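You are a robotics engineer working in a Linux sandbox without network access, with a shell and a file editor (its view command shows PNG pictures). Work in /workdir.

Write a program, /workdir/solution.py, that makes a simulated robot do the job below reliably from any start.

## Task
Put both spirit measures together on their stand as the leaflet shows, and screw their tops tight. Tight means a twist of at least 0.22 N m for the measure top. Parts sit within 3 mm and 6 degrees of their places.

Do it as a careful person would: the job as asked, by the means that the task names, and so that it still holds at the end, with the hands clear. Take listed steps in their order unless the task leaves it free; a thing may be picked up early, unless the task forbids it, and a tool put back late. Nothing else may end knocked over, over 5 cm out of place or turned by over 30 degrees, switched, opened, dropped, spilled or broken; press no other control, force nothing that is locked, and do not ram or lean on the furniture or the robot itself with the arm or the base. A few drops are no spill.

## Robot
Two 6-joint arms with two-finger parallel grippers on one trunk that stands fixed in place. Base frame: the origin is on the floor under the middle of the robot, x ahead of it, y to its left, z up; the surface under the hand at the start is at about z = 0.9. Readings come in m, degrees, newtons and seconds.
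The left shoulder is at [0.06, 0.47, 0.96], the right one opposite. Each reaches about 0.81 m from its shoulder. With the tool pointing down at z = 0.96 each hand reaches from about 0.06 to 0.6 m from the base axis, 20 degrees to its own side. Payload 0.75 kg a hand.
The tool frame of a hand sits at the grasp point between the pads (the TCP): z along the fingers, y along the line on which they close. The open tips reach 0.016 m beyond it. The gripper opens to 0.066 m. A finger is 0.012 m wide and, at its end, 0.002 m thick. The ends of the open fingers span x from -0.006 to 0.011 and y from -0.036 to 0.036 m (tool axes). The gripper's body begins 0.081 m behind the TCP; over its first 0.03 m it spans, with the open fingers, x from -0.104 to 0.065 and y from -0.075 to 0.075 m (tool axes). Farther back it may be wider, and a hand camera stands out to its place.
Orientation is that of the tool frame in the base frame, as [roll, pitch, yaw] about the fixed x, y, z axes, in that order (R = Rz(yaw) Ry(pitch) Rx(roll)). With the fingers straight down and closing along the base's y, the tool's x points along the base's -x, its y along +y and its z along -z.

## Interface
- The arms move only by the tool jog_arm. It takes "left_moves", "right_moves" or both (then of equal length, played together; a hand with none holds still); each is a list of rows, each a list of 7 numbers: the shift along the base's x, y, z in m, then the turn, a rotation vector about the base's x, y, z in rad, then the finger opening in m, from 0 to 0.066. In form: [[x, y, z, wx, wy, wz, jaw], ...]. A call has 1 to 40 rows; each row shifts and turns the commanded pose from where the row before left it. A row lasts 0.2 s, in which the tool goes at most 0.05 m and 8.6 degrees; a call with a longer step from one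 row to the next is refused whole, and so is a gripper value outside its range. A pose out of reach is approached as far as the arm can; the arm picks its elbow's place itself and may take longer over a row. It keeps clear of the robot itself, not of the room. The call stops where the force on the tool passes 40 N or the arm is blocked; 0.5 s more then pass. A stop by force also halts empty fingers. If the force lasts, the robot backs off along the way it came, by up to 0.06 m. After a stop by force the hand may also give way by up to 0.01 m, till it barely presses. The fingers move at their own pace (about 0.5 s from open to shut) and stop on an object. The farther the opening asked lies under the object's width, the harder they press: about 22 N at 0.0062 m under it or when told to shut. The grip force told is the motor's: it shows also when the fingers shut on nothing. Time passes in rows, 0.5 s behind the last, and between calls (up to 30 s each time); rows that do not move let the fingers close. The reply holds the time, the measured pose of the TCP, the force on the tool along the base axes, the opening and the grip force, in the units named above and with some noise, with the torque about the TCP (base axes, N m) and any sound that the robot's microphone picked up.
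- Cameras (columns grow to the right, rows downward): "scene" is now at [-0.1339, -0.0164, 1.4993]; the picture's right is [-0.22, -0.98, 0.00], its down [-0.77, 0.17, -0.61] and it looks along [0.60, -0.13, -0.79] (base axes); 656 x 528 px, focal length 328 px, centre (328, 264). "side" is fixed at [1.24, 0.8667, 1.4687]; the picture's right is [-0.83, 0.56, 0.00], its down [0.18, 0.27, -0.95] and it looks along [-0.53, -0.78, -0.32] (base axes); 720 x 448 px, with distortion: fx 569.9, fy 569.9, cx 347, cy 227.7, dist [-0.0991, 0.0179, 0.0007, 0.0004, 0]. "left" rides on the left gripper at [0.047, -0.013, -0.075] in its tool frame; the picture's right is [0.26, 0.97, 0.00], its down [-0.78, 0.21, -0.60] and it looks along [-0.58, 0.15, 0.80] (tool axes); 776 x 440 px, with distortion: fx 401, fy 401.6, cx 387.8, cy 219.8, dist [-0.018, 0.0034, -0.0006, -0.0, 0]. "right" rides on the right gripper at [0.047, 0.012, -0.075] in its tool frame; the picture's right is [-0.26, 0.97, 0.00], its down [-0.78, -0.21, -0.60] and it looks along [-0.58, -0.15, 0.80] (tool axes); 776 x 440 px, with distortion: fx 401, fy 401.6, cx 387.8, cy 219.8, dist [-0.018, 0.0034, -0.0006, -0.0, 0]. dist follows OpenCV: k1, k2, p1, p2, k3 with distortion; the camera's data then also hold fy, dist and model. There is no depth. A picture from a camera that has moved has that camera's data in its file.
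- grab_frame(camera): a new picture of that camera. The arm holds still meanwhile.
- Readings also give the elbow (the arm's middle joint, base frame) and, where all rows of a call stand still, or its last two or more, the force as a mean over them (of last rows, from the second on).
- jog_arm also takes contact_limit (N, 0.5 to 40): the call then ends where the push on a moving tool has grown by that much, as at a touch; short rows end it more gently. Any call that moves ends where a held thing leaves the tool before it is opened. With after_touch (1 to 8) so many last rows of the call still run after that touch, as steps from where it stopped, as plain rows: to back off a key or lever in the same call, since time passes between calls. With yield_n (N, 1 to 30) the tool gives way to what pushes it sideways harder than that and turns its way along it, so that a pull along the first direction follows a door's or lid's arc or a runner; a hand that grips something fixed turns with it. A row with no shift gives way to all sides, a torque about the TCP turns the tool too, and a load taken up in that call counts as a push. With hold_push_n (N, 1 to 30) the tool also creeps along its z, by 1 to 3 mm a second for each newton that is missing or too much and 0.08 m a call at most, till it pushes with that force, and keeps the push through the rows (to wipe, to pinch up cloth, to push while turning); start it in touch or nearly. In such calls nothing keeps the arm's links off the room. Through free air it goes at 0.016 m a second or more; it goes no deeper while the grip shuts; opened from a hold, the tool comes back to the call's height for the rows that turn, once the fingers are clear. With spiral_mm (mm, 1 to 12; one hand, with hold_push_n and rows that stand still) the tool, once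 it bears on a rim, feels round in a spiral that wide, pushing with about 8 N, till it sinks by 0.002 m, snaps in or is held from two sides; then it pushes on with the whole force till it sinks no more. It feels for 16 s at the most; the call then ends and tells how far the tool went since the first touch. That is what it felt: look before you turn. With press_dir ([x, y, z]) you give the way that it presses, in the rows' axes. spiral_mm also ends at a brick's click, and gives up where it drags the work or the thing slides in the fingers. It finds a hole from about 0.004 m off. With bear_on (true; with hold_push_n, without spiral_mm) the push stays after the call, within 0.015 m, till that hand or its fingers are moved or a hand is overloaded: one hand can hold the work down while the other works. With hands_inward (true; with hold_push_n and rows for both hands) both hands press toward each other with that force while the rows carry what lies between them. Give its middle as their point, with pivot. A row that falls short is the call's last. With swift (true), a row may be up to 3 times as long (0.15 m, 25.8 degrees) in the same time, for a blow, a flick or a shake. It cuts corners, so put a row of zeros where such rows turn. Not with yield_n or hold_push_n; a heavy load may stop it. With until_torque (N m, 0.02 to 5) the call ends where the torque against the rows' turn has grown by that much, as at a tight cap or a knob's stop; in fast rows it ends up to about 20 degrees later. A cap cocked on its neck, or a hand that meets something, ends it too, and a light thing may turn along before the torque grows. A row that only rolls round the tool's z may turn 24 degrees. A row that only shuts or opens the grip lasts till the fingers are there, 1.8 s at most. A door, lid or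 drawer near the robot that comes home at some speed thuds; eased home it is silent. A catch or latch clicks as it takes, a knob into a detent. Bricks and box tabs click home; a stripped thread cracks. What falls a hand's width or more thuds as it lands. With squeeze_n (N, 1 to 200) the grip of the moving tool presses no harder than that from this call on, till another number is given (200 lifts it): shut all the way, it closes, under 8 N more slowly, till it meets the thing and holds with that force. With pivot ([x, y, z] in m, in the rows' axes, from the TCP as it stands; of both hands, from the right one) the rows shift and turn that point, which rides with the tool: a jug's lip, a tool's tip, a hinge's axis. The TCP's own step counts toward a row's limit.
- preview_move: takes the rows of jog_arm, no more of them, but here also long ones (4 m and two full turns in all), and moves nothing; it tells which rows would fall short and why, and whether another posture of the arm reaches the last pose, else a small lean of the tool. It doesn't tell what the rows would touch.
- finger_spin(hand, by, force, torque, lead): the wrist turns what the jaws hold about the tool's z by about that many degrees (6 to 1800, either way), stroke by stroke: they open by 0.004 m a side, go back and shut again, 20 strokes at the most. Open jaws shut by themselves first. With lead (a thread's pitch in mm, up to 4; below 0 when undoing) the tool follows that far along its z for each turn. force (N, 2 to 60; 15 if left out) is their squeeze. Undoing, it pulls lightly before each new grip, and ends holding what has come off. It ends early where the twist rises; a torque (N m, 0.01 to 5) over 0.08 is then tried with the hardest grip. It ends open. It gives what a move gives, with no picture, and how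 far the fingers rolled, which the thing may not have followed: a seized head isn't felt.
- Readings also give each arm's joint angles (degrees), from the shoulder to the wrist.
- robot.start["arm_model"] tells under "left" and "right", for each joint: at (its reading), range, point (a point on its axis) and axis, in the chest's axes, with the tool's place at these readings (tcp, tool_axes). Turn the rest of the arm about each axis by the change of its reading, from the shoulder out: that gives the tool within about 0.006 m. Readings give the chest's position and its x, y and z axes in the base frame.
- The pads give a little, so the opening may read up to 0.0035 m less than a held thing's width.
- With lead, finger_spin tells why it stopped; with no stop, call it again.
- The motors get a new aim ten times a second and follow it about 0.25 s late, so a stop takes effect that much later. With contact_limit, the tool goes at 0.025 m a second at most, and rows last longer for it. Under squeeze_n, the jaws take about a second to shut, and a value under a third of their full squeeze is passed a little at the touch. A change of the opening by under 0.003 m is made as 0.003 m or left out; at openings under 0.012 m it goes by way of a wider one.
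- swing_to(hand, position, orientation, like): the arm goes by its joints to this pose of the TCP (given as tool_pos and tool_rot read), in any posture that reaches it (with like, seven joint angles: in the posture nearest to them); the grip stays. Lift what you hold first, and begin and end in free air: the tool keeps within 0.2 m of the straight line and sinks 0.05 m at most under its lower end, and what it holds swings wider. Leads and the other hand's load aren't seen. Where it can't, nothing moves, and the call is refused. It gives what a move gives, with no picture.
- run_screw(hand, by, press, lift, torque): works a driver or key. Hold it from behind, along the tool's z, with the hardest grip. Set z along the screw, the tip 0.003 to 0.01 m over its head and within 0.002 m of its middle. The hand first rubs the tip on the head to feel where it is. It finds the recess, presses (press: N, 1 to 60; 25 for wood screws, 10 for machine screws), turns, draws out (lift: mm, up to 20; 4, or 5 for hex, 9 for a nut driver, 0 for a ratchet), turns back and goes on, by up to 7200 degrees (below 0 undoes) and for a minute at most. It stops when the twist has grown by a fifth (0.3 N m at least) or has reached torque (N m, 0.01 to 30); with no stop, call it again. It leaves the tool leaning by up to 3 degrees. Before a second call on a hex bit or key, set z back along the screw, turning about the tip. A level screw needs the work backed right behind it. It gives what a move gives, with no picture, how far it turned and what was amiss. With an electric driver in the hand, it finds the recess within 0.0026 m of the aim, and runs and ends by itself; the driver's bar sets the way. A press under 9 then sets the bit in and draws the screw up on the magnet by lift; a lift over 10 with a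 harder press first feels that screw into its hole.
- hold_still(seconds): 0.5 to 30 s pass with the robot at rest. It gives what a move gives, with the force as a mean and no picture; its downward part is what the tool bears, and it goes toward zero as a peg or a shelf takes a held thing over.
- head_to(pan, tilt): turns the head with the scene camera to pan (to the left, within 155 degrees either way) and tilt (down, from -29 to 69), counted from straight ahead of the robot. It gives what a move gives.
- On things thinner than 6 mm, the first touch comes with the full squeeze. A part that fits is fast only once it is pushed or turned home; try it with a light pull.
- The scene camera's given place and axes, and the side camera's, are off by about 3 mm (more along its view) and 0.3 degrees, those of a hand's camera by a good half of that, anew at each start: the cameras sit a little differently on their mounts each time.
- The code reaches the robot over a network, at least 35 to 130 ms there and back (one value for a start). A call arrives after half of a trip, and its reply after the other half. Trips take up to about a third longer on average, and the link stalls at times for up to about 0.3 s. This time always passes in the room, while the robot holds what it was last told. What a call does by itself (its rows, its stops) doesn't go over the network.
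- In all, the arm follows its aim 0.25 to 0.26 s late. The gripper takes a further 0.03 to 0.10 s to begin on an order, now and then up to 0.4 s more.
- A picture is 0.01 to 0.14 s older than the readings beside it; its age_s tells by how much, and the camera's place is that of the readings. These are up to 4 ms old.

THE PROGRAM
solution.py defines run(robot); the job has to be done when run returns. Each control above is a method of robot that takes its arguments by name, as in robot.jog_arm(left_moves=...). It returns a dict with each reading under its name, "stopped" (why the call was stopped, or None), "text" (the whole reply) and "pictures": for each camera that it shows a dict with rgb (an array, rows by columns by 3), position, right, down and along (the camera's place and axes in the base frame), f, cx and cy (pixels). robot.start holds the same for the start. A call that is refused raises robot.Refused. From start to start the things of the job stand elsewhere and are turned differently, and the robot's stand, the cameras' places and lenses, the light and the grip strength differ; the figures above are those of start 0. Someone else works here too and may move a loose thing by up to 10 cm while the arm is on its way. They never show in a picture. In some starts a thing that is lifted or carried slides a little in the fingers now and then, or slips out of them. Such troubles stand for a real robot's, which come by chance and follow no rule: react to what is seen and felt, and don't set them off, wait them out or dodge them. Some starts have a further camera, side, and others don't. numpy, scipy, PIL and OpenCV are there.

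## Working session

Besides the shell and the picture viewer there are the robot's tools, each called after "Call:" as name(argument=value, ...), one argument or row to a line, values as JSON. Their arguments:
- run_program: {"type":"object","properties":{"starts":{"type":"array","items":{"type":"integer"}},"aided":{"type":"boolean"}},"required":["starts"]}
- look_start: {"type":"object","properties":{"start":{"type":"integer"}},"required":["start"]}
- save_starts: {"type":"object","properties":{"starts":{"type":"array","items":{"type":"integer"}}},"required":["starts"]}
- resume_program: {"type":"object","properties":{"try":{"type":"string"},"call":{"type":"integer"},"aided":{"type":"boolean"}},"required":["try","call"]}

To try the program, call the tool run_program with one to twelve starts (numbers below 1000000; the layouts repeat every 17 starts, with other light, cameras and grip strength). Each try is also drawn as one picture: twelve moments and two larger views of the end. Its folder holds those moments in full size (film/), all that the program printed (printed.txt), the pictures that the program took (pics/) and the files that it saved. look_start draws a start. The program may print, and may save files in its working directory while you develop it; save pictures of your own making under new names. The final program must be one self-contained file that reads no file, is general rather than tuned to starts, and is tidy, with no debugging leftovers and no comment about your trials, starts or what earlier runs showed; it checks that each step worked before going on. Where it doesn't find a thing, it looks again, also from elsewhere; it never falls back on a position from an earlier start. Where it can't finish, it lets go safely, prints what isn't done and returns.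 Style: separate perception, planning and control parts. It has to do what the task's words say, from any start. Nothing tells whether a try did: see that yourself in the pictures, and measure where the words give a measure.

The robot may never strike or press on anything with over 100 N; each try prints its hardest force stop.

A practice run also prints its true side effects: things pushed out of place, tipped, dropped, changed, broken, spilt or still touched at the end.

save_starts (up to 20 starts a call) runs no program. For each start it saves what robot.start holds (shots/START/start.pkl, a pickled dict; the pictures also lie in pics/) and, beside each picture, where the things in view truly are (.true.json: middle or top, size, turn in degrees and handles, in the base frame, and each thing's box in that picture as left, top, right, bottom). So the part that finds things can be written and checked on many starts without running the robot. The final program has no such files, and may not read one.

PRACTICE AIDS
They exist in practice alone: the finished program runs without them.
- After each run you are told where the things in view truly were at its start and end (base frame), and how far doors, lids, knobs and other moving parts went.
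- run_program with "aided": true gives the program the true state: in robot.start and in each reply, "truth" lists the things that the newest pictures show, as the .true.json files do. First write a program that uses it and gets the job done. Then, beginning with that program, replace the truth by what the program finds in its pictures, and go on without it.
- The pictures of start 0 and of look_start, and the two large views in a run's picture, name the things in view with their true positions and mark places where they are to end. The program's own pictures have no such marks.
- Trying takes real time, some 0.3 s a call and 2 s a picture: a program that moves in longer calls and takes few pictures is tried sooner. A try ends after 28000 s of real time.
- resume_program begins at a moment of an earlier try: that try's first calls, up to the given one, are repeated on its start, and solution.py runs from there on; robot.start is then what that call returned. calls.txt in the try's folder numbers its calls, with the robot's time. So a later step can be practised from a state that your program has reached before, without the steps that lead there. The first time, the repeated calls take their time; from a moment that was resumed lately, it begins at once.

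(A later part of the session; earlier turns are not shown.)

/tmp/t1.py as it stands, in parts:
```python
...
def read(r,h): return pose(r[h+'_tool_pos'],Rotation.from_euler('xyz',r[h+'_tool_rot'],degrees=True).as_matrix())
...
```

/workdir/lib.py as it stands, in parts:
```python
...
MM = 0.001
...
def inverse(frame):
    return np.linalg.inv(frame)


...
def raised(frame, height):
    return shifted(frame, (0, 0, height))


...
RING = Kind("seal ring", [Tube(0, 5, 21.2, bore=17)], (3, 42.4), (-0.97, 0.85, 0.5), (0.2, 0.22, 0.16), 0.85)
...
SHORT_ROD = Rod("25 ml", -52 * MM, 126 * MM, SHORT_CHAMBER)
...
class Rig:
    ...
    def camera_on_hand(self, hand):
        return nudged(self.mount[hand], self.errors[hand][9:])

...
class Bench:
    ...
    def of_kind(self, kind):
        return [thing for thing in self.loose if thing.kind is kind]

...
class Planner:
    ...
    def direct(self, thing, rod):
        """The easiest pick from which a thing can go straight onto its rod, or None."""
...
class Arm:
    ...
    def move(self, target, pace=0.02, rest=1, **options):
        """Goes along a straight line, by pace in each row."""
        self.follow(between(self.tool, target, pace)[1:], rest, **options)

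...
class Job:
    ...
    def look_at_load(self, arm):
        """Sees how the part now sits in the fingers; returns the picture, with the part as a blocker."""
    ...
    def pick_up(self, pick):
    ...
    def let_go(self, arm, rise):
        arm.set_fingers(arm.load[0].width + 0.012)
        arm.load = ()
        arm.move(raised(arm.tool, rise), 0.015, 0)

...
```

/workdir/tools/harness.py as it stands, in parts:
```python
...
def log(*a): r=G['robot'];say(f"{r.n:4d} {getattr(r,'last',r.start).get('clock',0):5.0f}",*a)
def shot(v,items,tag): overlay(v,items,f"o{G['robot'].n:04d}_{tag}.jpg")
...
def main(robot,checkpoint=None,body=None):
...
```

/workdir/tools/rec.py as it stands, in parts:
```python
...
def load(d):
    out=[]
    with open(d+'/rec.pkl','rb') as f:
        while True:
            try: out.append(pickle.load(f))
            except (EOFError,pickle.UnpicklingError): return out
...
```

```bash
cd /workdir; cat src/g_job.py tools/harness.py tools/rec.py solution.py
```

```text
SQUEEZE = 18                    # newtons
RING_PINCH = 6 * MM             # by how much the soft ring is squashed to hold it
TIGHT = 0.32                    # newton metres, with some room over what the task asks
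THREAD_PITCH = 1.5              # millimetres
ATTEMPTS = 10


class Job:
    """The steps of the work, each with its checks."""

    def __init__(self, robot):
        self.robot = robot
        self.rig = Rig(robot.start)
        self.bench = Bench(self.rig)
        self.planner = Planner(self.bench)
        self.arms = {hand: Arm(robot, self.rig, hand) for hand in HANDS}
        self.main = None
        self.last_seen = {}     # where to begin the search for a kind of part that is missing

    def work(self):
        self.survey()
        far_rod = self.planner.far_rod(self.main)
        if self.planner.mounters(BAR, far_rod):     # the other hand may not reach that rod later on
            self.mount(BAR, far_rod)
        self.bring_stand()
        for kind, rod in LEAFLET:
            self.mount(kind, rod)

    def persist(self, done, step, what):
        """Takes a step again and again until the work is done, drawing back after each setback."""
        for _ in range(ATTEMPTS):
            if done():
                return
            try:
                step()
            except Setback:
                self.draw_back()
        if not done():
            raise Stuck(what)

    # ---- getting about

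    def travel(self, hand, goal, opening=None, rest=1):
        """Takes a hand to a pose, with the other one out of its way."""
        arm = self.arms[hand]
        for other in self.arms.values():
            if other is not arm:
                self.park(other)
        self.glide(arm, goal, opening, rest)
        return arm

    def glide(self, arm, goal, opening, rest):
        width = arm.gap if arm.load else max(arm.gap, opening or 0)
        arm.opening = opening or arm.opening
        arm.follow(self.planner.route(arm.hand, arm.tool, goal, width, arm.load), rest)

    def park(self, arm):
        if not arm.parked:
            self.glide(arm, parking(arm.hand), None, 0)
            arm.parked = True

    def draw_back(self):
        """Lifts the working hand straight out of whatever it is in, and notes if it has lost its load."""
        for arm in self.arms.values():
            if not arm.parked:
                arm.set_fingers(arm.opening if arm.load else max(arm.opening, 0.03))
                if arm.load and not self.grips(arm, arm.load[0]):
                    self.lose_load(arm)
                course, distance, height, yaw, tilt = stance_of(arm.hand, arm.tool)
                high = drawn_in(arm.hand, np.array([course, distance, max(height, 1.09), yaw, tilt]))
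                with suppress(Setback):
                    arm.move(tool_of(arm.hand, high), 0.012)

    # ---- looking

    def look_over_scene(self):
        for arm in self.arms.values():
            self.park(arm)
        for pan, tilt in ((0, 48), (20, 42), (-20, 54)):
            self.robot.head_to(pan=pan, tilt=tilt)
            if self.bench.find_stand(View(self.robot.grab_frame(camera="scene")["pictures"]["scene"])):
                return
        raise Stuck("the stand is not to be seen")

    def survey(self):
        """Finds the stand and the parts, and learns from the same pictures how the arms truly stand."""
        bench = self.bench
        self.look_over_scene()
        views = {hand: [self.travel(hand, tool, rest=2).look() for tool in self.planner.first_looks(hand)]
                 for hand in HANDS}
        of_stand = [view for hand in HANDS for view in views[hand][:2]]
        for _ in range(2):
            self.rig.sightings = []
            for view in of_stand:
                bench.learn_fingers(view)
                bench.learn_arm(view)
            if not bench.face_stand(of_stand):
                break
        views, depth = sum(views.values(), []), bench.stand.place[0]
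        bench.discover(views, (depth - 0.2, -0.78), (depth + 0.2, 0.78))
        bench.discover(views, (depth - 0.2, -0.78), (depth + 0.2, 0.78))
        self.main = self.planner.main_hand()
        for kind in PARTS:
            if bench.missing(kind):
                views += self.search(kind)
        bench.chart(views)

    def search(self, kind):
        """Looks the table over, from where a part was last seen outwards, until it is found."""
        bench, views = self.bench, []
        near = self.last_seen.get(kind, bench.stand.place)
        depth = np.mean([thing.place[0] for thing in bench.loose + [bench.stand]])
        low, high = (max(depth - 0.22, 0.15), -0.78), (depth + 0.26, 0.78)
        points = np.stack(np.meshgrid(*(np.arange(a, b, 0.03) for a, b in zip(low, high)), [TABLE]), -1).reshape(-1, 3)
        points = points[np.argsort(length(points[:, :2] - near[:2]))]
        points = points[length(points[:, :2] - bench.stand.place[:2]) > 0.05]
        while len(points) and bench.missing(kind):
            hands = sorted(HANDS, key=lambda hand: length(points[0] - SHOULDER[hand]))
            hand, tool = next(((hand, tool) for hand in hands for tool in self.planner.lookouts(hand, points[0])),
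                              (None, None))
            points = points[length(points - points[0]) > 0.045]
            if hand:
                views.append(self.travel(hand, tool, FULL_OPENING).look())
                bench.discover(views[-1:], low, high)
                points = points[~bench.covers(views[-1], points)]
        if bench.missing(kind):
            raise Stuck(f"a {kind.name} is not to be found")
        return views

    def views_of_stand(self, hand, rod=None):
        """Pictures of the stand from one side after another, each of which has renewed its place."""
        for again in (False, True):
            middle = apply(self.bench.stand.frame, (rod.offset / 2 if rod else 0, 0, 0.065))
            seen = False
            for tool in self.planner.lookouts(hand, middle):
                view = self.travel(hand, tool, FULL_OPENING, 2).look()
                if self.bench.track_stand(view):
                    seen = True
                    yield view
            if seen or again:
                return
            self.look_over_scene()

    def look_at_stand(self, hand):
        if next(self.views_of_stand(hand), None) is None:
            raise Setback("the stand is not where it was")

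    # ---- handling parts

    @staticmethod
    def grips(arm, kind):
        return kind is RING or -5 * MM < arm.gap - kind.width < 2.5 * MM

    def lose_load(self, arm):
        self.last_seen[arm.load[0]] = arm.part[:3, 3]
        arm.load, arm.opening = (), max(arm.gap, 0.03)

    def look_at_load(self, arm):
        """Sees how the part now sits in the fingers; returns the picture, with the part as a blocker."""
        kind, view = arm.load[0], arm.look()
        held = self.bench.sight_held(view, *arm.load) if self.grips(arm, kind) else None
        if held is None:
            self.lose_load(arm)
            raise Setback("the part is gone from the fingers")
        arm.load = kind, held
        return view.behind([copy_opaque(solid) for solid in kind.shape],
                           inverse(self.rig.camera_on_hand(arm.hand)) @ held)

    def pick_up(self, pick):
        thing, kind = pick.thing, pick.thing.kind
        arm = self.travel(pick.hand, pick.hover, FULL_OPENING, 2)
        self.last_seen[kind] = thing.place
        if not self.bench.confirm(arm.look(), thing):
            raise Setback("the part is not where it was")
        tool = pick.frame @ pick.grasp
        self.travel(pick.hand, raised(tool, kind.height + LEAD_IN), opening_for(kind))
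        arm.move(raised(tool, 6 * MM), 0.01, 2)
        arm.move(tool, 0.003, 2)
        arm.settle(tool, PAD, 1.2 * MM)
        arm.set_fingers(kind.width - RING_PINCH if kind is RING else 0.0, squeeze_n=SQUEEZE)
        if not self.grips(arm, kind):
            arm.set_fingers(opening_for(kind))
            raise Setback("the fingers have missed the part")
        held = inverse(arm.tool) @ pick.frame
        arm.load = kind, shifted(held, (0, -apply(held, (0, 0, kind.grip[0] * MM))[1], 0))
        self.bench.loose.remove(thing)
        arm.move(raised(arm.tool, 0.035), 0.012)
        self.look_at_load(arm)
        return arm

    def let_go(self, arm, rise):
        arm.set_fingers(arm.load[0].width + 0.012)
        arm.load = ()
        arm.move(raised(arm.tool, rise), 0.015, 0)

    def set_down(self, arm, spots):
        """Stands the held part on the first of some spots that the hand can get to."""
        kind = arm.load[0]
        frames = (self.planner.setting_down(arm.hand, *arm.load, spot) for spot in spots)
        frame = next((frame for frame in frames if frame is not None), None)
        if frame is None:
            raise Stuck(f"there is no room to set a {kind.name} down")
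        self.travel(arm.hand, raised(frame, 0.03) @ inverse(arm.load[1]))
        self.look_at_load(arm)
        arm.move(raised(frame, 0.005) @ inverse(arm.load[1]), 0.01, 2)
        arm.move(raised(arm.tool, TABLE - 0.5 * MM - arm.part[2, 3]), 0.003, 2)
        place = place_of(arm.part)
        self.bench.loose.append(Thing(kind, place, UPRIGHT))
        self.let_go(arm, kind.height + LEAD_IN)

    def put_aside(self, arm):
        thing = Thing(arm.load[0], place_of(arm.part), UPRIGHT)
        self.set_down(arm, self.planner.spots(thing, arm.hand, ()))

    def ferry(self, things, hand, useful, avoid=()):
        """Moves one of some things to a spot where it is of use; tells whether there was such a move."""
        for thing in things:
            move = self.planner.ferry(thing, hand, useful, avoid)
            if move:
                pick, spot = move
                self.set_down(self.pick_up(pick), [spot] + self.planner.spots(thing, hand, avoid))
                return True
        return False

    def loaded_arm(self):
        return next((arm for arm in self.arms.values() if arm.load), None)

    # ---- the stand

    def bring_stand(self):
        """Slides the stand to where the main hand can stand upright over both rods."""
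        planner, bench = self.planner, self.bench
        goal = planner.stand_goal(self.main)

        def aside(thing):
            return thing not in planner.in_the_way(goal) and next(planner.picks(thing), None)

        def step():
            lost = [kind for kind in PARTS if bench.missing(kind)]
            if self.loaded_arm():
                self.put_aside(self.loaded_arm())
            elif lost:
                self.search(lost[0])
            elif not self.ferry(planner.in_the_way(goal), self.main, aside, [planner.sweep(goal, 0.01)]):
                self.drag(goal)

        for _ in range(2):
            with suppress(Stuck):
                return self.persist(lambda: planner.within_reach(self.main, bench.stand.place), step, "")
        raise Stuck("the stand cannot be brought within reach")

    def drag(self, goal):
        pull = None if goal is None else self.planner.drag(goal)
        if pull is None:
            raise Stuck("there is no way to take hold of the stand")
        hand, rod, way_in, shift = pull
        before = self.bench.stand.place.copy()
        self.look_at_stand(hand)
        if length(self.bench.stand.place - before) > 0.006:
            return
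        arm = self.travel(hand, way_in[0], 0.03)
        arm.follow([step for a, b in zip(way_in, way_in[1:]) for step in between(a, b, 0.012)[1:]], 2)
        arm.set_fingers(0.0, squeeze_n=200)
        start = arm.tool
        try:
            if not self.grips(arm, STAND):
                raise Setback("the fingers have missed the stand")
            arm.move(shifted(start, shift), 0.008, 2)
        finally:
            gone = (arm.tool - start)[:3, 3] * (1, 1, 0)
            self.bench.dragged(rod, gone)
            arm.accept(arm.reply)
            arm.set_fingers(0.03)
        arm.follow([shifted(step, gone) for step in way_in[::-1]])
        self.look_at_stand(hand)

    # ---- putting together

    def mount(self, kind, rod):
        self.persist(lambda: kind in self.bench.stacks[rod], lambda: self.advance(kind, rod),
                     f"the {kind.name} does not go onto the {rod.name} rod")

    def advance(self, kind, rod):
        """Does the next thing that brings a part of this kind nearer to its seat."""
        planner, bench = self.planner, self.bench
        if self.loaded_arm():
            return self.put_on(self.loaded_arm(), rod)
        if bench.missing(kind):
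            self.search(kind)
        picks = [pick for pick in (planner.direct(thing, rod) for thing in bench.of_kind(kind)) if pick]
        if picks:
            pick = min(picks, key=lambda pick: pick.cost)
            if not any(s.hand == pick.hand and s.thing is bench.stand for s in self.rig.sightings):
                self.look_at_stand(pick.hand)
            return self.put_on(self.pick_up(pick), rod)
        hands = sorted(planner.mounters(kind, rod), key=lambda hand: hand != self.main)
        things = sorted(bench.of_kind(kind), key=lambda thing: thing.distance(bench.stand.place))
        if not any(self.ferry(things, hand, lambda thing: planner.direct(thing, rod)) for hand in hands):
            raise Stuck(f"no {kind.name} can be brought to the {rod.name} rod")

    def put_on(self, arm, rod):
        planner, kind = self.planner, arm.load[0]
        plan = planner.mounting(arm.hand, *arm.load, rod)
        if plan:
            self.travel(arm.hand, plan.hover, rest=2)
            in_place = self.bench.stand_in_place(self.look_at_load(arm))
            plan = planner.mounting(arm.hand, *arm.load, rod) if in_place else None
        if plan is None:
            self.put_aside(arm)
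            return self.look_at_stand(arm.hand)

        def tool_at(height):
            return planner.over_rod(rod, height, plan.spin) @ inverse(arm.load[1])

        clear = tool_at(rod.summit(kind) + LEAD_IN)
        self.travel(arm.hand, clear)
        for rim in rod.rims(kind):
            arm.move(tool_at(rim + 4 * MM), 0.008, 2)
            arm.settle(tool_at(rim + 4 * MM), arm.load[1][:3, 3], 0.7 * MM)
            self.pass_rim(arm, rim)
        if kind is TOP:
            self.screw_on(arm, rod)
        else:
            self.lower(arm, plan.release)
            self.let_go(arm, clear[2, 3] - arm.tool[2, 3])
        self.inspect(arm.hand, kind, rod)

    @staticmethod
    def height_of(arm):
        return arm.part[2, 3] - TABLE

    def sink_to(self, arm, height, pace):
        arm.move(raised(arm.tool, height - self.height_of(arm)), pace, 2)

    def pass_rim(self, arm, rim):
        """Lowers the part over an edge; if it catches, the hand feels for the bore."""
        kind = arm.load[0]
        if kind is RING:
            return self.sink_to(arm, rim - 2 * MM, 0.002)
        if kind is TOP:
            return arm.press(4, spiral_mm=3)
        self.sink_to(arm, rim - 9 * MM, 0.003)
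        if self.height_of(arm) > rim - 3 * MM:
            arm.press(4, spiral_mm=3)
        if self.height_of(arm) > rim - 3 * MM:
            raise Setback("the part has not found the rod")

    def lower(self, arm, height):
        if arm.load[0] is not RING:
            self.sink_to(arm, height - 0.5 * MM, 0.008)
            if self.height_of(arm) > height + 3 * MM:
                self.sink_to(arm, height - 3 * MM, 0.003)
            if self.height_of(arm) > height + 4 * MM:
                raise Setback("the part sticks on its way down")

    def screw_on(self, arm, rod):
        for _ in range(8):
            arm.spin(720, TIGHT, THREAD_PITCH)
            if arm.reply["stopped"]:
                break
        self.let_go(arm, 0.035)

    def inspect(self, hand, kind, rod):
        """Looks whether a part has come to sit in its place."""
        for view in self.views_of_stand(hand, rod):
            merit, frame = self.bench.sight_mounted(view, kind, rod)
            if merit > 0.6 and abs(frame[2, 3]) < 2.5 * MM:
                self.bench.stacks[rod].append(kind)
                return
        self.last_seen[kind] = self.bench.stand.place
        raise Setback("the part is not on its seat")

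    def finish(self):
        """Sets down what is still held and takes the hands away."""
        for _ in range(3):
            try:
                if self.loaded_arm():
                    self.put_aside(self.loaded_arm())
                for arm in self.arms.values():
                    self.park(arm)
                return
            except (Setback, Stuck):
                self.draw_back()


def copy_opaque(solid):
    solid = copy.copy(solid)
    solid.clear = False
    return solid


def run(robot):
    job = Job(robot)
    try:
        job.work()
    except (Setback, Stuck, robot.Refused) as reason:
        print("Cannot finish:", reason)
    job.finish()
    undone = [f"{kind.name} on the {rod.name} rod" for kind, rod in LEAFLET if kind not in job.bench.stacks[rod]]
    print("Not done: " + ", ".join(undone) if undone else "Both measures are put together and their tops are tight.")
"""Dev only: logging, overlays and checkpoints round the real program."""
import pickle,os,time,functools,traceback
import numpy as np,cv2,lib
from lib import *
from rec import Rec,say
np.set_printoptions(precision=1,suppress=True,linewidth=200)
def consts():
    C={('K',k.name):k for k in PARTS+[STAND]}|{('R',r.name):r for r in RODS}
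    for k in PARTS:
        for i,r in enumerate(rests_of(k)): C['rest',k.name,i]=r
    return C
def save(obj,robot,name):
    ids={id(v):k for k,v in consts().items()};ids[id(robot)]=('robot',)
    class P(pickle.Pickler):
        def persistent_id(s,o): return ids.get(id(o))
    with open(name+'.ck','wb') as f: P(f).dump(obj)
def restore(path,robot):
    C=consts()
    class U(pickle.Unpickler):
        def persistent_load(s,k): return robot if k==('robot',) else C[k]
    return U(open(path,'rb')).load()
def overlay(view,items,name=None,crop=None,zoom=1):
    im=cv2.resize(np.ascontiguousarray(view.rgb[...,::-1]),None,fx=zoom,fy=zoom,interpolation=cv2.INTER_CUBIC)
    for shape,frame,col in items:
        p,n,s=view.outline(shape,frame,4.0)
        for u in view.project(apply(frame,p)): cv2.circle(im,tuple(int(v) for v in (u+.5)*zoom),0 if zoom<2 else 1,col,-1)
    if crop: im=im[crop[1]*zoom:crop[3]*zoom,crop[0]*zoom:crop[2]*zoom]
    if name: cv2.imwrite(name,im,[cv2.IMWRITE_JPEG_QUALITY,92])
    return im
G={};U=np.r_[[MM]*3,[DEG]*3]
def hook(cls,name,before=None,after=None):
    f=getattr(cls,name)
    @functools.wraps(f)
    def g(*a,**k):
        c=before(*a,**k) if before else None
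        try: r=f(*a,**k)
        except (Setback,Stuck) as e:
            if not hasattr(e,'told'): e.told=1;log('!!',type(e).__name__,name,str(e)[:160])
            raise
        if after: after(r,c,*a,**k)
        return r
    setattr(cls,name,g)
def log(*a): r=G['robot'];say(f"{r.n:4d} {getattr(r,'last',r.start).get('clock',0):5.0f}",*a)
def shot(v,items,tag): overlay(v,items,f"o{G['robot'].n:04d}_{tag}.jpg")
def truth(kind,p,rad=.05):
    return [(t['centre'],t['yaw'],t['tilt']) for t in G['robot'].last.get('truth',[]) if t['name']==kind.name and length(np.array(t['centre'][:2])-p[:2])<rad]
def instrument():
    GREEN=(0,255,0);loc=lib.locate
    def locate(*a,**k): f=loc(*a,**k);G.setdefault('fits',[]).append(f);G['fits']=G['fits'][-4:];return f
    lib.locate=locate
    def ck(j,tag):
        if not j.loaded_arm(): save(j,G['robot'],f"c{G['robot'].n:04d}")
        log('==',tag)
    hook(Job,'mount',lambda j,k,r:k in j.bench.stacks[r] or ck(j,f'{k.name} {r.name}'))
    hook(Job,'bring_stand',lambda j:ck(j,'bring'))
    hook(Job,'survey',after=lambda r,c,j:log('survey',len(j.bench.loose),j.bench.stand.place*(1000,1000,1/DEG),f'cpu {time.process_time():.0f}'))
    hook(Job,'search',lambda j,k:log('?? search',k.name),lambda r,c,j,k:log('   found after',len(r),[(t.place*(1000,1000,1/DEG),t.rest[2,2:].round(3).tolist()) for t in j.bench.of_kind(k)]))
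    hook(Job,'pick_up',lambda j,p:log('pick',p.thing.kind.name,p.hand,p.thing.place[:2]*1000,stance_of(p.hand,p.frame@p.grasp)[3:]/DEG),lambda r,c,j,p:None)
    hook(Job,'set_down',after=lambda r,c,j,*a,**k:log('  down',j.bench.loose[-1].place[:2]*1000))
    hook(Job,'drag',lambda j,g:log('drag to',g*(1000,1000,1/DEG)))
    hook(Job,'put_on',lambda j,a,r:save(j,G['robot'],f"c{G['robot'].n:04d}p") if a.load[0] in (TOP,RING,CORK) else None)
    for n in ('advance','finish','look_at_load'): hook(Job,n)
    hook(Job,'draw_back',lambda j:log('  draw back'))
    def off(j,a):
        p=apply(inverse(j.bench.stand.frame),a.part[:3,3]);p[0]-=np.sign(p[0])*.052;return p/MM
    hook(Job,'pass_rim',lambda j,a,rim:off(j,a),lambda r,c,j,a,rim:log('  rim',f'{rim/MM:.0f}',c-(0,0,rim/MM),'->',off(j,a)-(0,0,rim/MM)))
    hook(Job,'let_go',lambda j,a,r:log('  let go',off(j,a) if length(off(j,a)[:2])<20 else f'z {j.height_of(a)/MM:.1f}',f'gap {a.gap/MM:.1f}'))
    def told(r,c,a,*x,**k):
        t=[l for l in a.reply['text'].split('\n') if not l.startswith(('left_','right_','chest','head','clock','right joints','left joints','stopped'))]
        log('  ~',f"{a.reply['clock']-c[0]:.0f}s dz {(a.tool[2,3]-c[1])/MM:.1f}",str(a.reply['stopped'])[:110],t)
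    for n in ('press','spin'): hook(Arm,n,lambda a,*x,**k:(a.reply['clock'],a.tool[2,3]),told)
    def conf(r,c,b,v,t):
        f=G['fits'][-1];m=merit_of(b.behind_stand(v),t,f);log('  see',f'{m:.2f}',((b.rig.camera(v)@f.frame)[:3,3]-c[:3,3])/MM,'' if r else truth(t.kind,t.place,.15));shot(v,[(t.kind.shape,f.frame,GREEN)],'see')
    hook(Bench,'confirm',lambda b,v,t:t.frame,conf)
    def held(r,c,b,v,k,h):
        if r is None: log('  held NONE');shot(v,[],'held');return
        log('  held',*([f'{f.support:.2f}' for f in G['fits'][-2:]] if k is not RING else []),difference(np.eye(4),inverse(h)@r)/U,f'gap {v.opening/MM:.1f}');shot(v,[(k.shape,inverse(b.rig.camera_on_hand(v.hand))@r,GREEN)],'held')
    hook(Bench,'sight_held',after=held)
    def st(r,c,b,v,s,sp): log('  stand',f'{s/MM:.0f}mm sup {r.support:.2f} share {r.share:.2f} off {b.rods_moved(v,r)/MM:.1f}',f'yaw {wrap(heading(b.rig.camera(v)@r.frame)-b.stand.place[2])/DEG:.1f}');shot(v,[(b.assembly(),r.frame,(0,0,255))],'stand')
    hook(Bench,'fit_stand',after=st)
    def mo(r,c,b,v,k,rod,*a,**kw):
        log('  seat',f'{r[0]:.2f}',difference(np.eye(4),r[1])/U,truth(k,apply(b.stand.frame,rod.at(0)),.03));shot(b.behind_stand(v),[(k.shape,G['fits'][-1].frame,GREEN)],'seat')
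    hook(Bench,'sight_mounted',after=mo)
def main(robot,checkpoint=None,body=None):
    robot=G['robot']=Rec(robot);instrument()
    if checkpoint:
        job=restore('/workdir/runs/'+checkpoint+'.ck',robot);robot.n=int(os.path.basename(checkpoint)[1:5])
        lib.Job=lambda r:job;job.survey=lambda:None
        def survey_free_save(obj,r,name,s=save):
            d={k:obj.__dict__.pop(k) for k in ('survey','work') if k in obj.__dict__};s(obj,r,name);obj.__dict__.update(d)
        globals()['save']=survey_free_save
        if body: job.work=lambda:body(job)
    elif body: Job.work=body
    try: lib.run(robot)
    except Exception: say(traceback.format_exc());print('CRASH')
    log('end',f'cpu {time.process_time():.0f}')
import pickle,time
class Rec:
    """Records every call and reply to rec.pkl."""
    def __init__(s,robot):
        s._r=robot;s.start=robot.start;s.Refused=robot.Refused;s._f=open('rec.pkl','wb');s.n=0;s.note('start',{},robot.start)
    def note(s,*a): pickle.dump(a,s._f);s._f.flush()
    def __getattr__(s,name):
        def call(**kw):
            s.n+=1
            try: r=getattr(s._r,name)(**kw)
            except s.Refused as e: s.note(name,kw,str(e));raise
            s.note(name,kw,r);s.last=r;return r
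        return call
def load(d):
    out=[]
    with open(d+'/rec.pkl','rb') as f:
        while True:
            try: out.append(pickle.load(f))
            except (EOFError,pickle.UnpicklingError): return out
def say(*a):
    with open('log.txt','a') as f: print(*a,file=f)
import sys; sys.path[:0]=['/workdir','/workdir/tools']
import harness
from lib import *
def body(j):
    j.survey()
    far_rod = j.planner.far_rod(j.main)
    if j.planner.mounters(BAR, far_rod): j.mount(BAR, far_rod)
    j.bring_stand()
    for kind, rod in LEAFLET[:8]: j.mount(kind, rod)
    harness.save(j,j.robot,f'c{j.robot.n:04d}')
def run(robot): harness.main(robot,body=body)
```

```bash
cd /workdir/runs/017_start8; ls | head -150 | tr '\n' ' '; echo; wc -l log.txt; cut -c1-170 log.txt | head -150
```

```text
c0071.ck c0099.ck c0163.ck c0190.ck c0214.ck c0240.ck c0260.ck c0282.ck c0290p.ck c0304p.ck c0342p.ck calls.txt film film.png log.txt o0074_see.jpg o0083_held.jpg o0085_held.jpg o0085_stand.jpg o0099_seat.jpg o0099_stand.jpg o0102_see.jpg o0108_held.jpg o0110_held.jpg o0116_see.jpg o0122_held.jpg o0124_held.jpg o0130_see.jpg o0136_held.jpg o0138_held.jpg o0144_stand.jpg o0152_stand.jpg o0155_stand.jpg o0163_stand.jpg o0166_stand.jpg o0168_see.jpg o0174_held.jpg o0176_held.jpg o0176_stand.jpg o0190_seat.jpg o0190_stand.jpg o0192_see.jpg o0199_held.jpg o0201_held.jpg o0201_stand.jpg o0214_seat.jpg o0214_stand.jpg o0217_see.jpg o0224_held.jpg o0226_held.jpg o0226_stand.jpg o0240_seat.jpg o0240_stand.jpg o0243_see.jpg o0249_held.jpg o0251_held.jpg o0251_stand.jpg o0260_seat.jpg o0260_stand.jpg o0262_see.jpg o0268_held.jpg o0270_held.jpg o0270_stand.jpg o0282_seat.jpg o0282_stand.jpg o0284_see.jpg o0290_held.jpg o0292_held.jpg o0298_see.jpg o0304_held.jpg o0306_held.jpg o0312_see.jpg o0318_held.jpg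 o0324_see.jpg o0330_held.jpg o0336_see.jpg o0342_held.jpg o0344_held.jpg pics printed.txt rec.pkl solution.py 
135 log.txt
  29     0 ?? search tall chamber
  71     0    found after 16 [(array([ 471.2, -608.2,    0. ]), [1.0, 0.0])]
  71     0 survey 16 [419.8 -22.2  93.6] cpu 52
  71     0 == push bar 50 ml
  71     0 pick push bar left [306.3 154.3] [ 2.5 30. ]
  74     0   see 0.79 [ 0.5 -0.3 -0.6] 
  83     0   held 0.49 0.50 [-0.2 -0.  -0.   2.  -2.7  0.4] gap 23.2
  85     0   held 0.45 0.46 [-0.2 -0.   0.1 -0.2  0.1  0.4] gap 23.2
  85     0   stand 2mm sup 0.80 share 0.41 off 1.7 yaw 0.3
  90   212   rim 152 [-0.4 -0.3 -0.1] -> [ -1.2  -0.2 -10.3]
  93   218   rim 52 [ 0.2 -0.1  8.8] -> [-0.4  1.  -6.1]
  95   222   let go [-0.4  0.8 22. ] gap 23.2
  99     0   stand 2mm sup 0.73 share 0.91 off 0.6 yaw 0.3
  99     0   seat 1.08 [ 0.4 -0.4 -1.2  0.3 -0.8 -1.3] [([0.418, 0.028, 0.928], -88.0, 0)]
  99     0 == bring
  99     0 pick cork collar right [ 345.8 -175.2] [ 0. 10.]
 102     0   see 1.03 [-0.8  0.8 -0.2] 
 108     0   held 0.56 0.61 [ 0.5 -1.   1.4  2.3 -2.   0.1] gap 23.8
 110     0   held 0.69 0.69 [ 0.2  0.4 -0.2  1.9 -0.3  0. ] gap 23.8
 112   254   let go z 1.0 gap 23.8
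 114   258   down [ 369.  -339.7]
 114   258 pick push bar right [328.5  -9.6] [29.1 10. ]
 116     0   see 0.81 [ 0.   0.1 -1.5] 
 122     0   held 0.53 0.55 [ 1.2 -0.9  0.9 -2.1 -3.6  0.1] gap 23.2
 124     0   held 0.52 0.55 [-0.5  0.9 -1.4 -0.9 -0.8  0.8] gap 23.2
 126   282   let go z 1.5 gap 23.2
 128   285   down [ 280.2 -369.5]
 128   285 pick plunger right [ 396.8 -174.2] [ 0. 10.]
 130     0   see 0.84 [-0.7  0.1 -0.1] 
 136     0   held 0.57 0.57 [ 0.6 -0.1  0.4  0.  -0.7  0. ] gap 13.0
 138     0   held 0.61 0.58 [ 0.2  0.1 -0.2  0.1 -0.1  0. ] gap 13.0
 140   304   let go z -0.1 gap 13.0
 142   307   down [ 370.  -271.3]
 142   307 drag to [ 310.  -120.    93.6]
 144     0   stand 2mm sup 0.69 share 0.94 off 1.3 yaw 0.4
 152     0   stand 2mm sup 0.45 share 0.92 off 5.7 yaw -1.6
 152     0   stand 10mm sup 0.74 share 0.92 off 11.4 yaw -5.0
 152     0 drag to [ 310.  -120.    93.6]
 155     0   stand 2mm sup 0.76 share 1.00 off 0.6 yaw -0.1
 163     0   stand 2mm sup 0.72 share 0.91 off 0.7 yaw 0.4
 163     0 == push bar 25 ml
 166     0   stand 2mm sup 0.73 share 0.96 off 0.8 yaw -0.1
 166     0 pick push bar right [ 280.2 -369.5] [-0.4 20. ]
 168     0   see 0.83 [ 1.2  0.4 -1.8] 
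 174     0   held 0.47 0.50 [ 1.4 -0.9  0.9 -1.3 -1.6 -1.3] gap 23.2
 176     0   held 0.52 0.52 [ 0.1 -0.1 -0.2  0.2 -0.3  1.1] gap 23.2
 176     0   stand 2mm sup 0.74 share 0.28 off 1.9 yaw 0.0
 182   386   rim 126 [-0.8  0.5  3.4] -> [ 0.2 -0.2 -7.5]
 185   392   rim 52 [-0.4 -0.3  3.7] -> [-0.2  0.  -7.5]
 186   393   let go [ 0.2 -0.1 24.6] gap 23.2
 190     0   stand 2mm sup 0.72 share 0.94 off 1.0 yaw -0.2
 190     0   seat 1.13 [-0.2 -0.3 -1.6 -1.2  1.8 -0.5] [([0.318, -0.164, 0.928], 86.0, 0)]
 190     0 == spring 25 ml
 190     0 pick spring right [337.9  81.6] [15.1 30. ]
 192     0   see 0.95 [0.8 1.6 0.1] 
 199     0   held 0.54 0.61 [ 1.3  0.2  1.5 -0.8 -4.6 -0. ] gap 18.1
 201     0   held 0.55 0.58 [-0.  -0.1 -0.3 -0.   2.6  0. ] gap 18.1
 201     0   stand 2mm sup 0.68 share 0.51 off 2.2 yaw -1.0
 206   430   rim 126 [-0.5  0.3  4.5] -> [ 0.9  0.1 -8.8]
 209   436   rim 52 [-0.2  0.6  3. ] -> [ 0.4  0.5 -7.2]
 210   437   let go [ 1.1  0.3 34.7] gap 18.1
 214     0   stand 2mm sup 0.71 share 0.94 off 0.6 yaw -0.2
 214     0   seat 0.86 [ 0.5  0.5  0.7 -3.7 -0.6 -0. ] [([0.317, -0.164, 0.943], 62.0, 0)]
 214     0 == spring 50 ml
 214     0 pick spring left [359.4 152.5] [ 0. 35.]
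 217     0   see 1.06 [ 0.9 -1.  -0.4] 
 224     0   held 0.65 0.60 [-0.7  0.7 -0.2 -0.   2.5  0. ] gap 18.1
 226     0   held 0.64 0.61 [ 0.1 -0.1 -0.1  0.7  0.8  0. ] gap 18.1
 226     0   stand 2mm sup 0.70 share 0.59 off 0.5 yaw 0.1
 230   470   rim 152 [ 0.4 -0.5 -3.6] -> [ 0.6 -0.2 -4.2]
 235   478   rim 52 [-0.8 -0.3  3.9] -> [-0.3  0.4 -9.2]
 236   480   let go [-0.5  0.4 34.1] gap 18.1
 240     0   stand 2mm sup 0.69 share 0.96 off 0.6 yaw 0.3
 240     0   seat 1.03 [-0.2 -0.2  1.6 -4.2 -0.1 -0. ] [([0.326, -0.061, 0.943], 20.0, 0)]
 240     0 == valve body 25 ml
 240     0 pick valve body right [ 281.9 -590.8] [ 0. 10.]
 243     0   see 0.98 [0.  0.4 0.3] 
 249     0   held 0.69 0.69 [-0.2 -0.2  0.1 -0.3 -0.2 -0. ] gap 32.4
 251     0   held 0.67 0.69 [-0.1  0.   0.   0.2  0.6 -0. ] gap 32.4
 251     0   stand 2mm sup 0.73 share 0.14 off 1.3 yaw -0.1
 255   514   rim 126 [-0.4  0.5  4. ] -> [ -0.7  -0.1 -10.4]
 256   517   let go [-0.3  0.3 53.9] gap 32.4
 260     0   stand 2mm sup 0.66 share 0.98 off 0.6 yaw -0.2
 260     0   seat 1.01 [ 0.1 -0.2  1.3 -0.5 -1.1  0. ] [([0.317, -0.164, 0.966], 61.0, 0)]
 260     0 == valve body 50 ml
 260     0 pick valve body right [ 431.6 -280.9] [ 0. 20.]
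 262     0   see 0.96 [-0.6 -0.1 -0.2] 
 268     0   held 0.72 0.73 [ 0.3 -0.   0.2  0.   1.4  0. ] gap 32.4
 270     0   held 0.64 0.64 [ 0.1  0.1 -0.1  0.2  0.2  0. ] gap 32.4
 270     0   stand 2mm sup 0.68 share 0.38 off 0.4 yaw -0.1
 277   556   ~ 9s dz -69.5 stopped in row 2 (right hand): it sank and bears again, or is held from two sides; the commanded pose is now t ['the right tool went since the 
 277   556   rim 152 [-1.2 -0.4  2. ] -> [  0.   -0.3 -72. ]
 278   558   let go [ 1.2 -0.9 54.7] gap 32.4
 282     0   stand 2mm sup 0.63 share 0.88 off 0.6 yaw -0.1
 282     0   seat 0.98 [ 0.3 -0.3  2.4 -0.4 -1.3  0. ] [([0.326, -0.06, 0.966], 36.0, 0)]
 282     0 == seal ring 25 ml
 282     0 pick seal ring right [ 449.3 -458.6] [ 3. 10.]
 284     0   see 1.03 [-0.   0.5 -0.2] 
 290     0   held [ 0.  0.  0. -0. -0.  0.] gap 36.2
 292     0   held NONE
 292     0 !! Setback look_at_load the part is gone from the fingers
 292     0   draw back
 294   584 ?? search seal ring
 296     0    found after 1 [(array([ 432. , -531.3,    0. ]), [1.0, 0.013]), (array([ 449.2, -458.6,    0. ]), [1.0, 0.013])]
 296     0 pick seal ring right [ 449.2 -458.6] [ 3. 10.]
 298     0   see 1.04 [ 1.8  1.5 -0.2] 
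 304     0   held [-0.  0.  0. -0.  0. -0.] gap 36.2
 306     0   held NONE
 306     0 !! Setback look_at_load the part is gone from the fingers
 306     0   draw back
 308   607 ?? search seal ring
 310     0    found after 1 [(array([ 432.6, -531.4,    0. ]), [1.0, 0.013]), (array([ 447.9, -455.8,   -0. ]), [1.0, 0.013])]
 310     0 pick seal ring right [ 432.6 -531.4] [-2.1 10. ]
 312     0   see 1.03 [-0.6  0.5 -0. ] 
 318     0   held NONE
 318     0 !! Setback look_at_load the part is gone from the fingers
 318     0   draw back
 320   627 ?? search seal ring
 322     0    found after 1 [(array([ 447.7, -455.8,   -0. ]), [1.0, 0.013]), (array([ 432.4, -530.1,    0. ]), [1.0, 0.013])]
 322     0 pick seal ring right [ 432.4 -530.1] [-2.5 10. ]
 324     0   see 1.01 [-0.2  0.3  0.1] 
 330     0   held NONE
 330     0 !! Setback look_at_load the part is gone from the fingers
 330     0   draw back
 332   645 ?? search seal ring
 334     0    found after 1 [(array([ 447.6, -455.8,   -0. ]), [1.0, 0.013]), (array([ 433.9, -516.9,    0. ]), [1.0, 0.013])]
 334     0 pick seal ring right [ 447.6 -455.8] [ 3.2 10. ]
 336     0   see 1.03 [1.6 2.7 0. ] 
 342     0   held [ 0.  0.  0.  0.  0. -0.] gap 36.2
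 344     0   held NONE
 344     0 !! Setback look_at_load the part is gone from the fingers
 344     0   draw back
 346   666 ?? search seal ring
 495     0 !! Stuck search a seal ring is not to be found
 496   988 end cpu 88
```

```bash
cd /workdir/runs/017_start8; python ../../tools/mont.py o0284_see.jpg o0290_held.jpg o0292_held.jpg o0312_see.jpg o0318_held.jpg o0342_held.jpg -c 2 -s 1; cat ../../tools/mont.py; sed -n 283,293p calls.txt | cut -c1-200
```

```text
import sys
from PIL import Image, ImageDraw
def mont(files,out,cols=2,rot=False,scale=1,crop=None):
    ims=[Image.open(f).convert('RGB') for f in files]
    if crop: ims=[i.crop(crop) for i in ims]
    if rot: ims=[i.rotate(180) for i in ims]
    if scale!=1: ims=[i.resize((int(i.width*scale),int(i.height*scale)),Image.LANCZOS) for i in ims]
    w=max(i.width for i in ims);h=max(i.height for i in ims)
    M=Image.new('RGB',(w*cols,h*((len(ims)+cols-1)//cols)))
    for k,i in enumerate(ims):
        ImageDraw.Draw(i).text((3,3),files[k].split('/')[-1],fill=(255,255,0))
        M.paste(i,((k%cols)*w,(k//cols)*h))
    M.save(out)
if __name__=='__main__':
    import argparse
    a=argparse.ArgumentParser();a.add_argument('f',nargs='+');a.add_argument('-o',default='/workdir/view/m.png');a.add_argument('-c',type=int,default=2);a.add_argument('-r',action='store_true');a.add_argument('-s',type=float,default=1);a.add_argument('--crop',type=int,nargs=4)
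    a=a.parse_args();mont(a.f,a.o,a.c,a.r,a.s,a.crop)
283 569.9 s jog_arm
284 569.9 s grab_frame
285 571.6 s jog_arm
286 572.8 s jog_arm
287 574.4 s jog_arm
288 576.3 s jog_arm
289 577.6 s jog_arm
290 577.7 s grab_frame
291 581.8 s jog_arm
292 581.8 s grab_frame
293 582.8 s jog_arm
```

View /workdir/view/m.png

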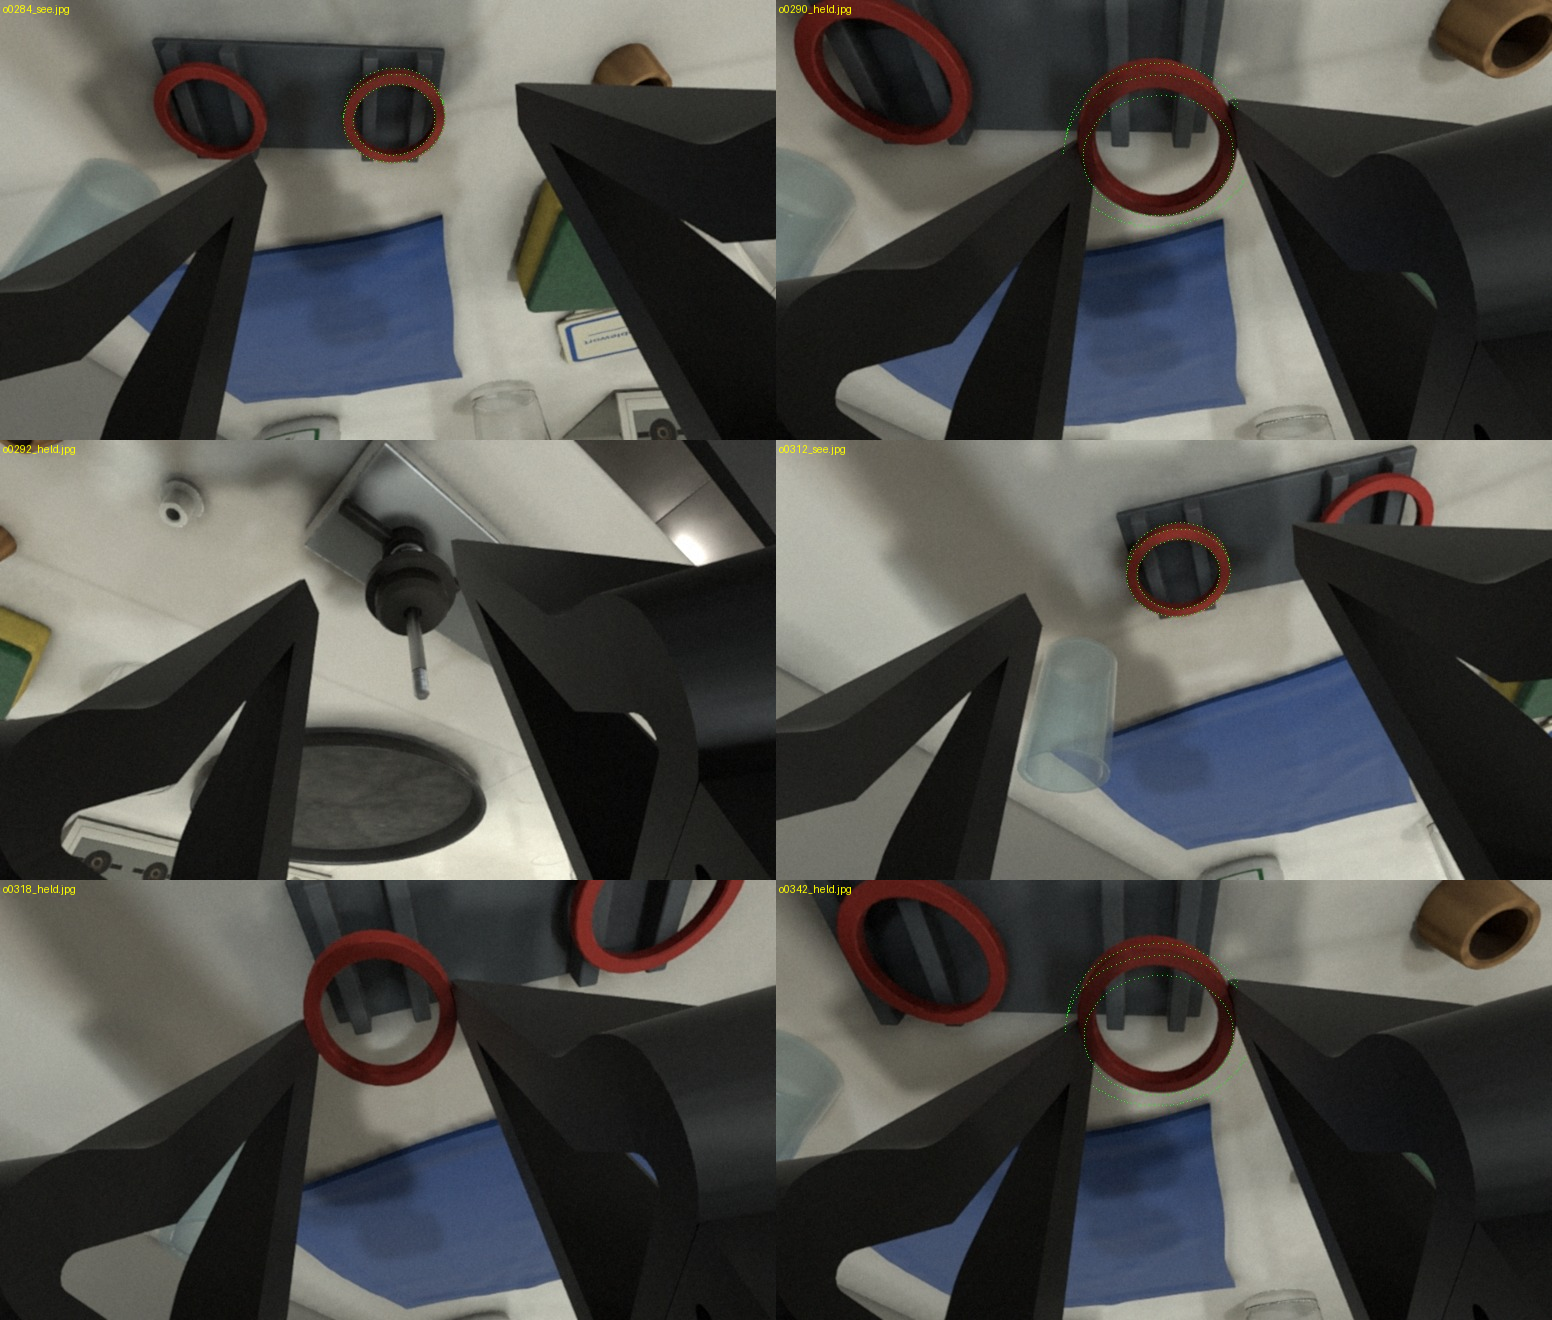

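```bash
cd /workdir; cat > /tmp/a.py <<'E'
import sys; sys.path[:0]=['/workdir','/workdir/tools']
from rec import load
import numpy as np
R=load('runs/017_start8')
for n in range(285,293):
    name,kw,r=R[n]
    if name=='jog_arm': print(n,len(kw.get('right_moves',[])),{k:v for k,v in kw.items() if 'moves' not in k},r['right_tool_pos'],r['right_finger_gap'],r['right_grasp_force'],r['stopped'],[l for l in r['text'].split('\n') if 'sound' in l or 'heard' in l])
print(R[291][2]['text'][-600:])
for n in range(len(R)):
    name,kw,r=R[n]
    if kw.get('squeeze_n')==200: print(n,r['right_finger_gap'],r['right_grasp_force'],r['right_tool_pos'])
del R
R=load('runs/017_start0');k=0
for n in range(len(R)):
    name,kw,r=R[n]
    if kw.get('squeeze_n')==200 and k<4: k+=1;h='left' if 'left_moves' in kw else 'right';print(n,h,r[h+'_finger_gap'],r[h+'_grasp_force'],r[h+'_tool_pos'],r[h+'_tool_rot'])
E
python /tmp/a.py; cat runs/017_start8/printed.txt | head -20 | cut -c1-200
```

```text
285 5 {} [0.4494, -0.4594, 0.9427] 0.0656 0.0 None []
286 3 {} [0.4515, -0.4604, 0.9339] 0.0656 0.1 None []
287 5 {} [0.4512, -0.4598, 0.9277] 0.0656 0.0 None []
288 2 {'squeeze_n': 18} [0.4506, -0.4599, 0.9254] 0.0365 0.2 None []
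289 4 {} [0.4503, -0.4595, 0.9607] 0.0362 0.1 None []
291 17 {} [0.2763, -0.2103, 1.0535] 0.0362 0.1 None []
 -28.2, 0.0, 97.9, 2.4, 108.5, -2.0]
left_elbow: [-0.029, 0.4661, 1.2531]
right_tool_pos: [0.2763, -0.2103, 1.0535]
right_tool_rot: [179.3, 10.3, -129.3]
right_wrist_force: [0.9, 0.2, -3.2]
right_mean force: [0.8, 0.49, -3.55]
right_torque: [0.07, -0.08, 0.01]
right_finger_gap: 0.0362
right_grasp_force: 0.1
right_joint angles: [49.7, -10.6, 0.0, 103.6, 0.9, 76.8, -1.2]
right_elbow: [0.062, -0.468, 1.2659]
right joints allow a turn about the tool's z of: [170.0, -170.0]
chest position: [0.0, 0.0, 0.9601]
chest axes: [[1.0, 0.0, 0.0], [0.0, 1.0, 0.0], [0.0, 0.0, 1.0]]
head pan, tilt: [0.1, 48.0]
147 0.0138 28.9 [0.4211, -0.0791, 0.9541]
158 0.0656 0.1 [0.2586, -0.4726, 1.1571]
106 left 0.0229 21.4 [0.3976, 0.03, 0.9483] [-176.5, 28.1, 126.9]
114 left 0.0227 22.4 [0.3976, 0.0301, 0.948] [-176.1, 28.5, 127.2]
122 left 0.0227 22.4 [0.3984, 0.0288, 0.9494] [-176.4, 28.0, 126.8]
130 left 0.0227 22.0 [0.3978, 0.0295, 0.9478] [-176.4, 28.3, 126.9]
Cannot finish: a seal ring is not to be found
Not done: seal ring on the 25 ml rod, seal ring on the 50 ml rod, plunger on the 25 ml rod, plunger on the 50 ml rod, short chamber on the 25 ml rod, tall chamber on the 50 ml rod, measure top on the 
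```

```bash
cd /workdir
cat > solution.py <<'E'
import sys; sys.path[:0]=['/workdir','/workdir/tools']
import harness,lib
from lib import *
from harness import log,shot
def body(j):
    for pinch,thing in zip((14,24),j.bench.of_kind(RING)):
        lib.RING_PINCH=pinch*MM
        j.bench.sight_held=lambda v,k,h:(shot(v,[(k.shape,inverse(j.rig.camera_on_hand(v.hand))@h,(0,255,0))],'held'),h)[1]
        pick=j.planner.direct(thing,SHORT_ROD)
        arm=j.pick_up(pick);log('force',arm.reply[arm.hand+'_grasp_force'],arm.gap)
        for s in (2,5):
            j.robot.hold_still(seconds=s);j.look_at_load(arm)
        arm.move(raised(arm.tool,-0.034),0.01,2)
        j.let_go(arm,0.04)
def run(robot): harness.main(robot,'017_start8/c0282',body=body)
E
```

```text
(no output)
```

Call:
resume_program(
  try="017_start8",
  call=282,
  aided=true,
)

```text
start 8: the program crashed; ended at 565 s after 0 calls; force stops 0; side effects: none; picture: runs/018_start8/film.png
truly, at the start (base frame, m): measure stand middle [0.421, -0.023, 0.976], turned 93.0 degrees; push bar middle [0.309, 0.153, 0.906], turned -86.0 degrees; spring middle [0.34, 0.081, 0.909], turned 93.0 degrees; valve body middle [0.433, -0.282, 0.913], turned 5.0 degrees; seal ring middle [0.45, -0.46, 0.915], turned -104.0 degrees; plunger middle [0.418, 0.172, 0.91], turned 26.0 degrees; short chamber middle [0.312, 0.296, 0.921], turned 152.0 degrees; cork collar middle [0.457, -0.358, 0.91], turned 167.0 degrees; push bar middle [0.33, -0.01, 0.906], turned 125.0 degrees; spring middle [0.362, 0.151, 0.909], turned 37.0 degrees; valve body middle [0.282, -0.591, 0.913], turned -17.0 degrees; seal ring middle [0.433, -0.533, 0.915], turned -104.0 degrees; plunger middle [0.398, -0.175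, 0.91], turned 51.0 degrees; tall chamber middle [0.471, -0.609, 0.934], turned 5.0 degrees; cork collar middle [0.346, -0.176, 0.91], turned 177.0 degrees; measure top middle [0.305, -0.288, 0.918], turned 70.0 degrees
truly, at the end (base frame, m): measure stand middle [0.322, -0.112, 0.976], turned 85.0 degrees; push bar middle [0.326, -0.06, 0.928], turned -97.0 degrees; spring middle [0.317, -0.164, 0.943], turned 62.0 degrees; valve body middle [0.326, -0.06, 0.966], turned 36.0 degrees; seal ring middle [0.45, -0.46, 0.915], turned -104.0 degrees; plunger middle [0.418, 0.172, 0.91], turned 26.0 degrees; short chamber middle [0.312, 0.296, 0.921], turned 152.0 degrees; cork collar middle [0.457, -0.358, 0.91], turned 167.0 degrees; push bar middle [0.318, -0.164, 0.928], turned 86.0 degrees; spring middle [0.326, -0.061, 0.943], turned 20.0 degrees; valve body middle [0.317, -0.164, 0.966], turned 61.0 degrees; seal ring middle [0.433, -0.533, 0.915], turned -104.0 degrees; plunger middle [0.371, -0.272, 0.91], turned 42.0 degrees; tall chamber middle [0.471, -0.609, 0.934], turned 5.0 degrees; cork collar middle [0.368, -0.34, 0.91], turned 154.0 degrees; measure top middle [0.305, -0.288, 0.918], turned 70.0 degrees
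CRASH
Traceback (most recent call last):
  File "solution.py", line 15, in run
    def run(robot): harness.main(robot,'017_start8/c0282',body=body)
                    ~~~~~~~~~~~~^^^^^^^^^^^^^^^^^^^^^^^^^^^^^^^^^^^^
  File "/workdir/tools/harness.py", line 96, in main
    log('end',f'cpu {time.process_time():.0f}')
    ~~~^^^^^^^^^^^^^^^^^^^^^^^^^^^^^^^^^^^^^^^^
  File "/workdir/tools/harness.py", line 43, in log
    def log(*a): r=G['robot'];say(f"{r.n:4d} {getattr(r,'last',r.start).get('clock',0):5.0f}",*a)
                                              ^^^^^^^^^^^^^^^^^^^^^^^^^^^^^
AttributeError: 'function' object has no attribute 'get'
```

```bash
cd /workdir; python - <<'E'
import re
p='tools/rec.py';s=open(p).read()
s=s.replace("s.n=0;s.note","s.n=0;s.last=robot.start;s.clock=0;s.note").replace("s.last=r;return r","s.last=r;s.clock=r.get('clock',s.clock);return r")
open(p,'w').write(s)
p='tools/harness.py';s=open(p).read()
s=s.replace("{getattr(r,'last',r.start).get('clock',0):5.0f}","{r.clock:5.0f}")
open(p,'w').write(s)
E
cat runs/018_start8/log.txt | tail -5
```

```text
  File "/workdir/tools/harness.py", line 43, in log
    def log(*a): r=G['robot'];say(f"{r.n:4d} {getattr(r,'last',r.start).get('clock',0):5.0f}",*a)
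                                              ^^^^^^^^^^^^^^^^^^^^^^^^^^^^^
AttributeError: 'function' object has no attribute 'get'
```

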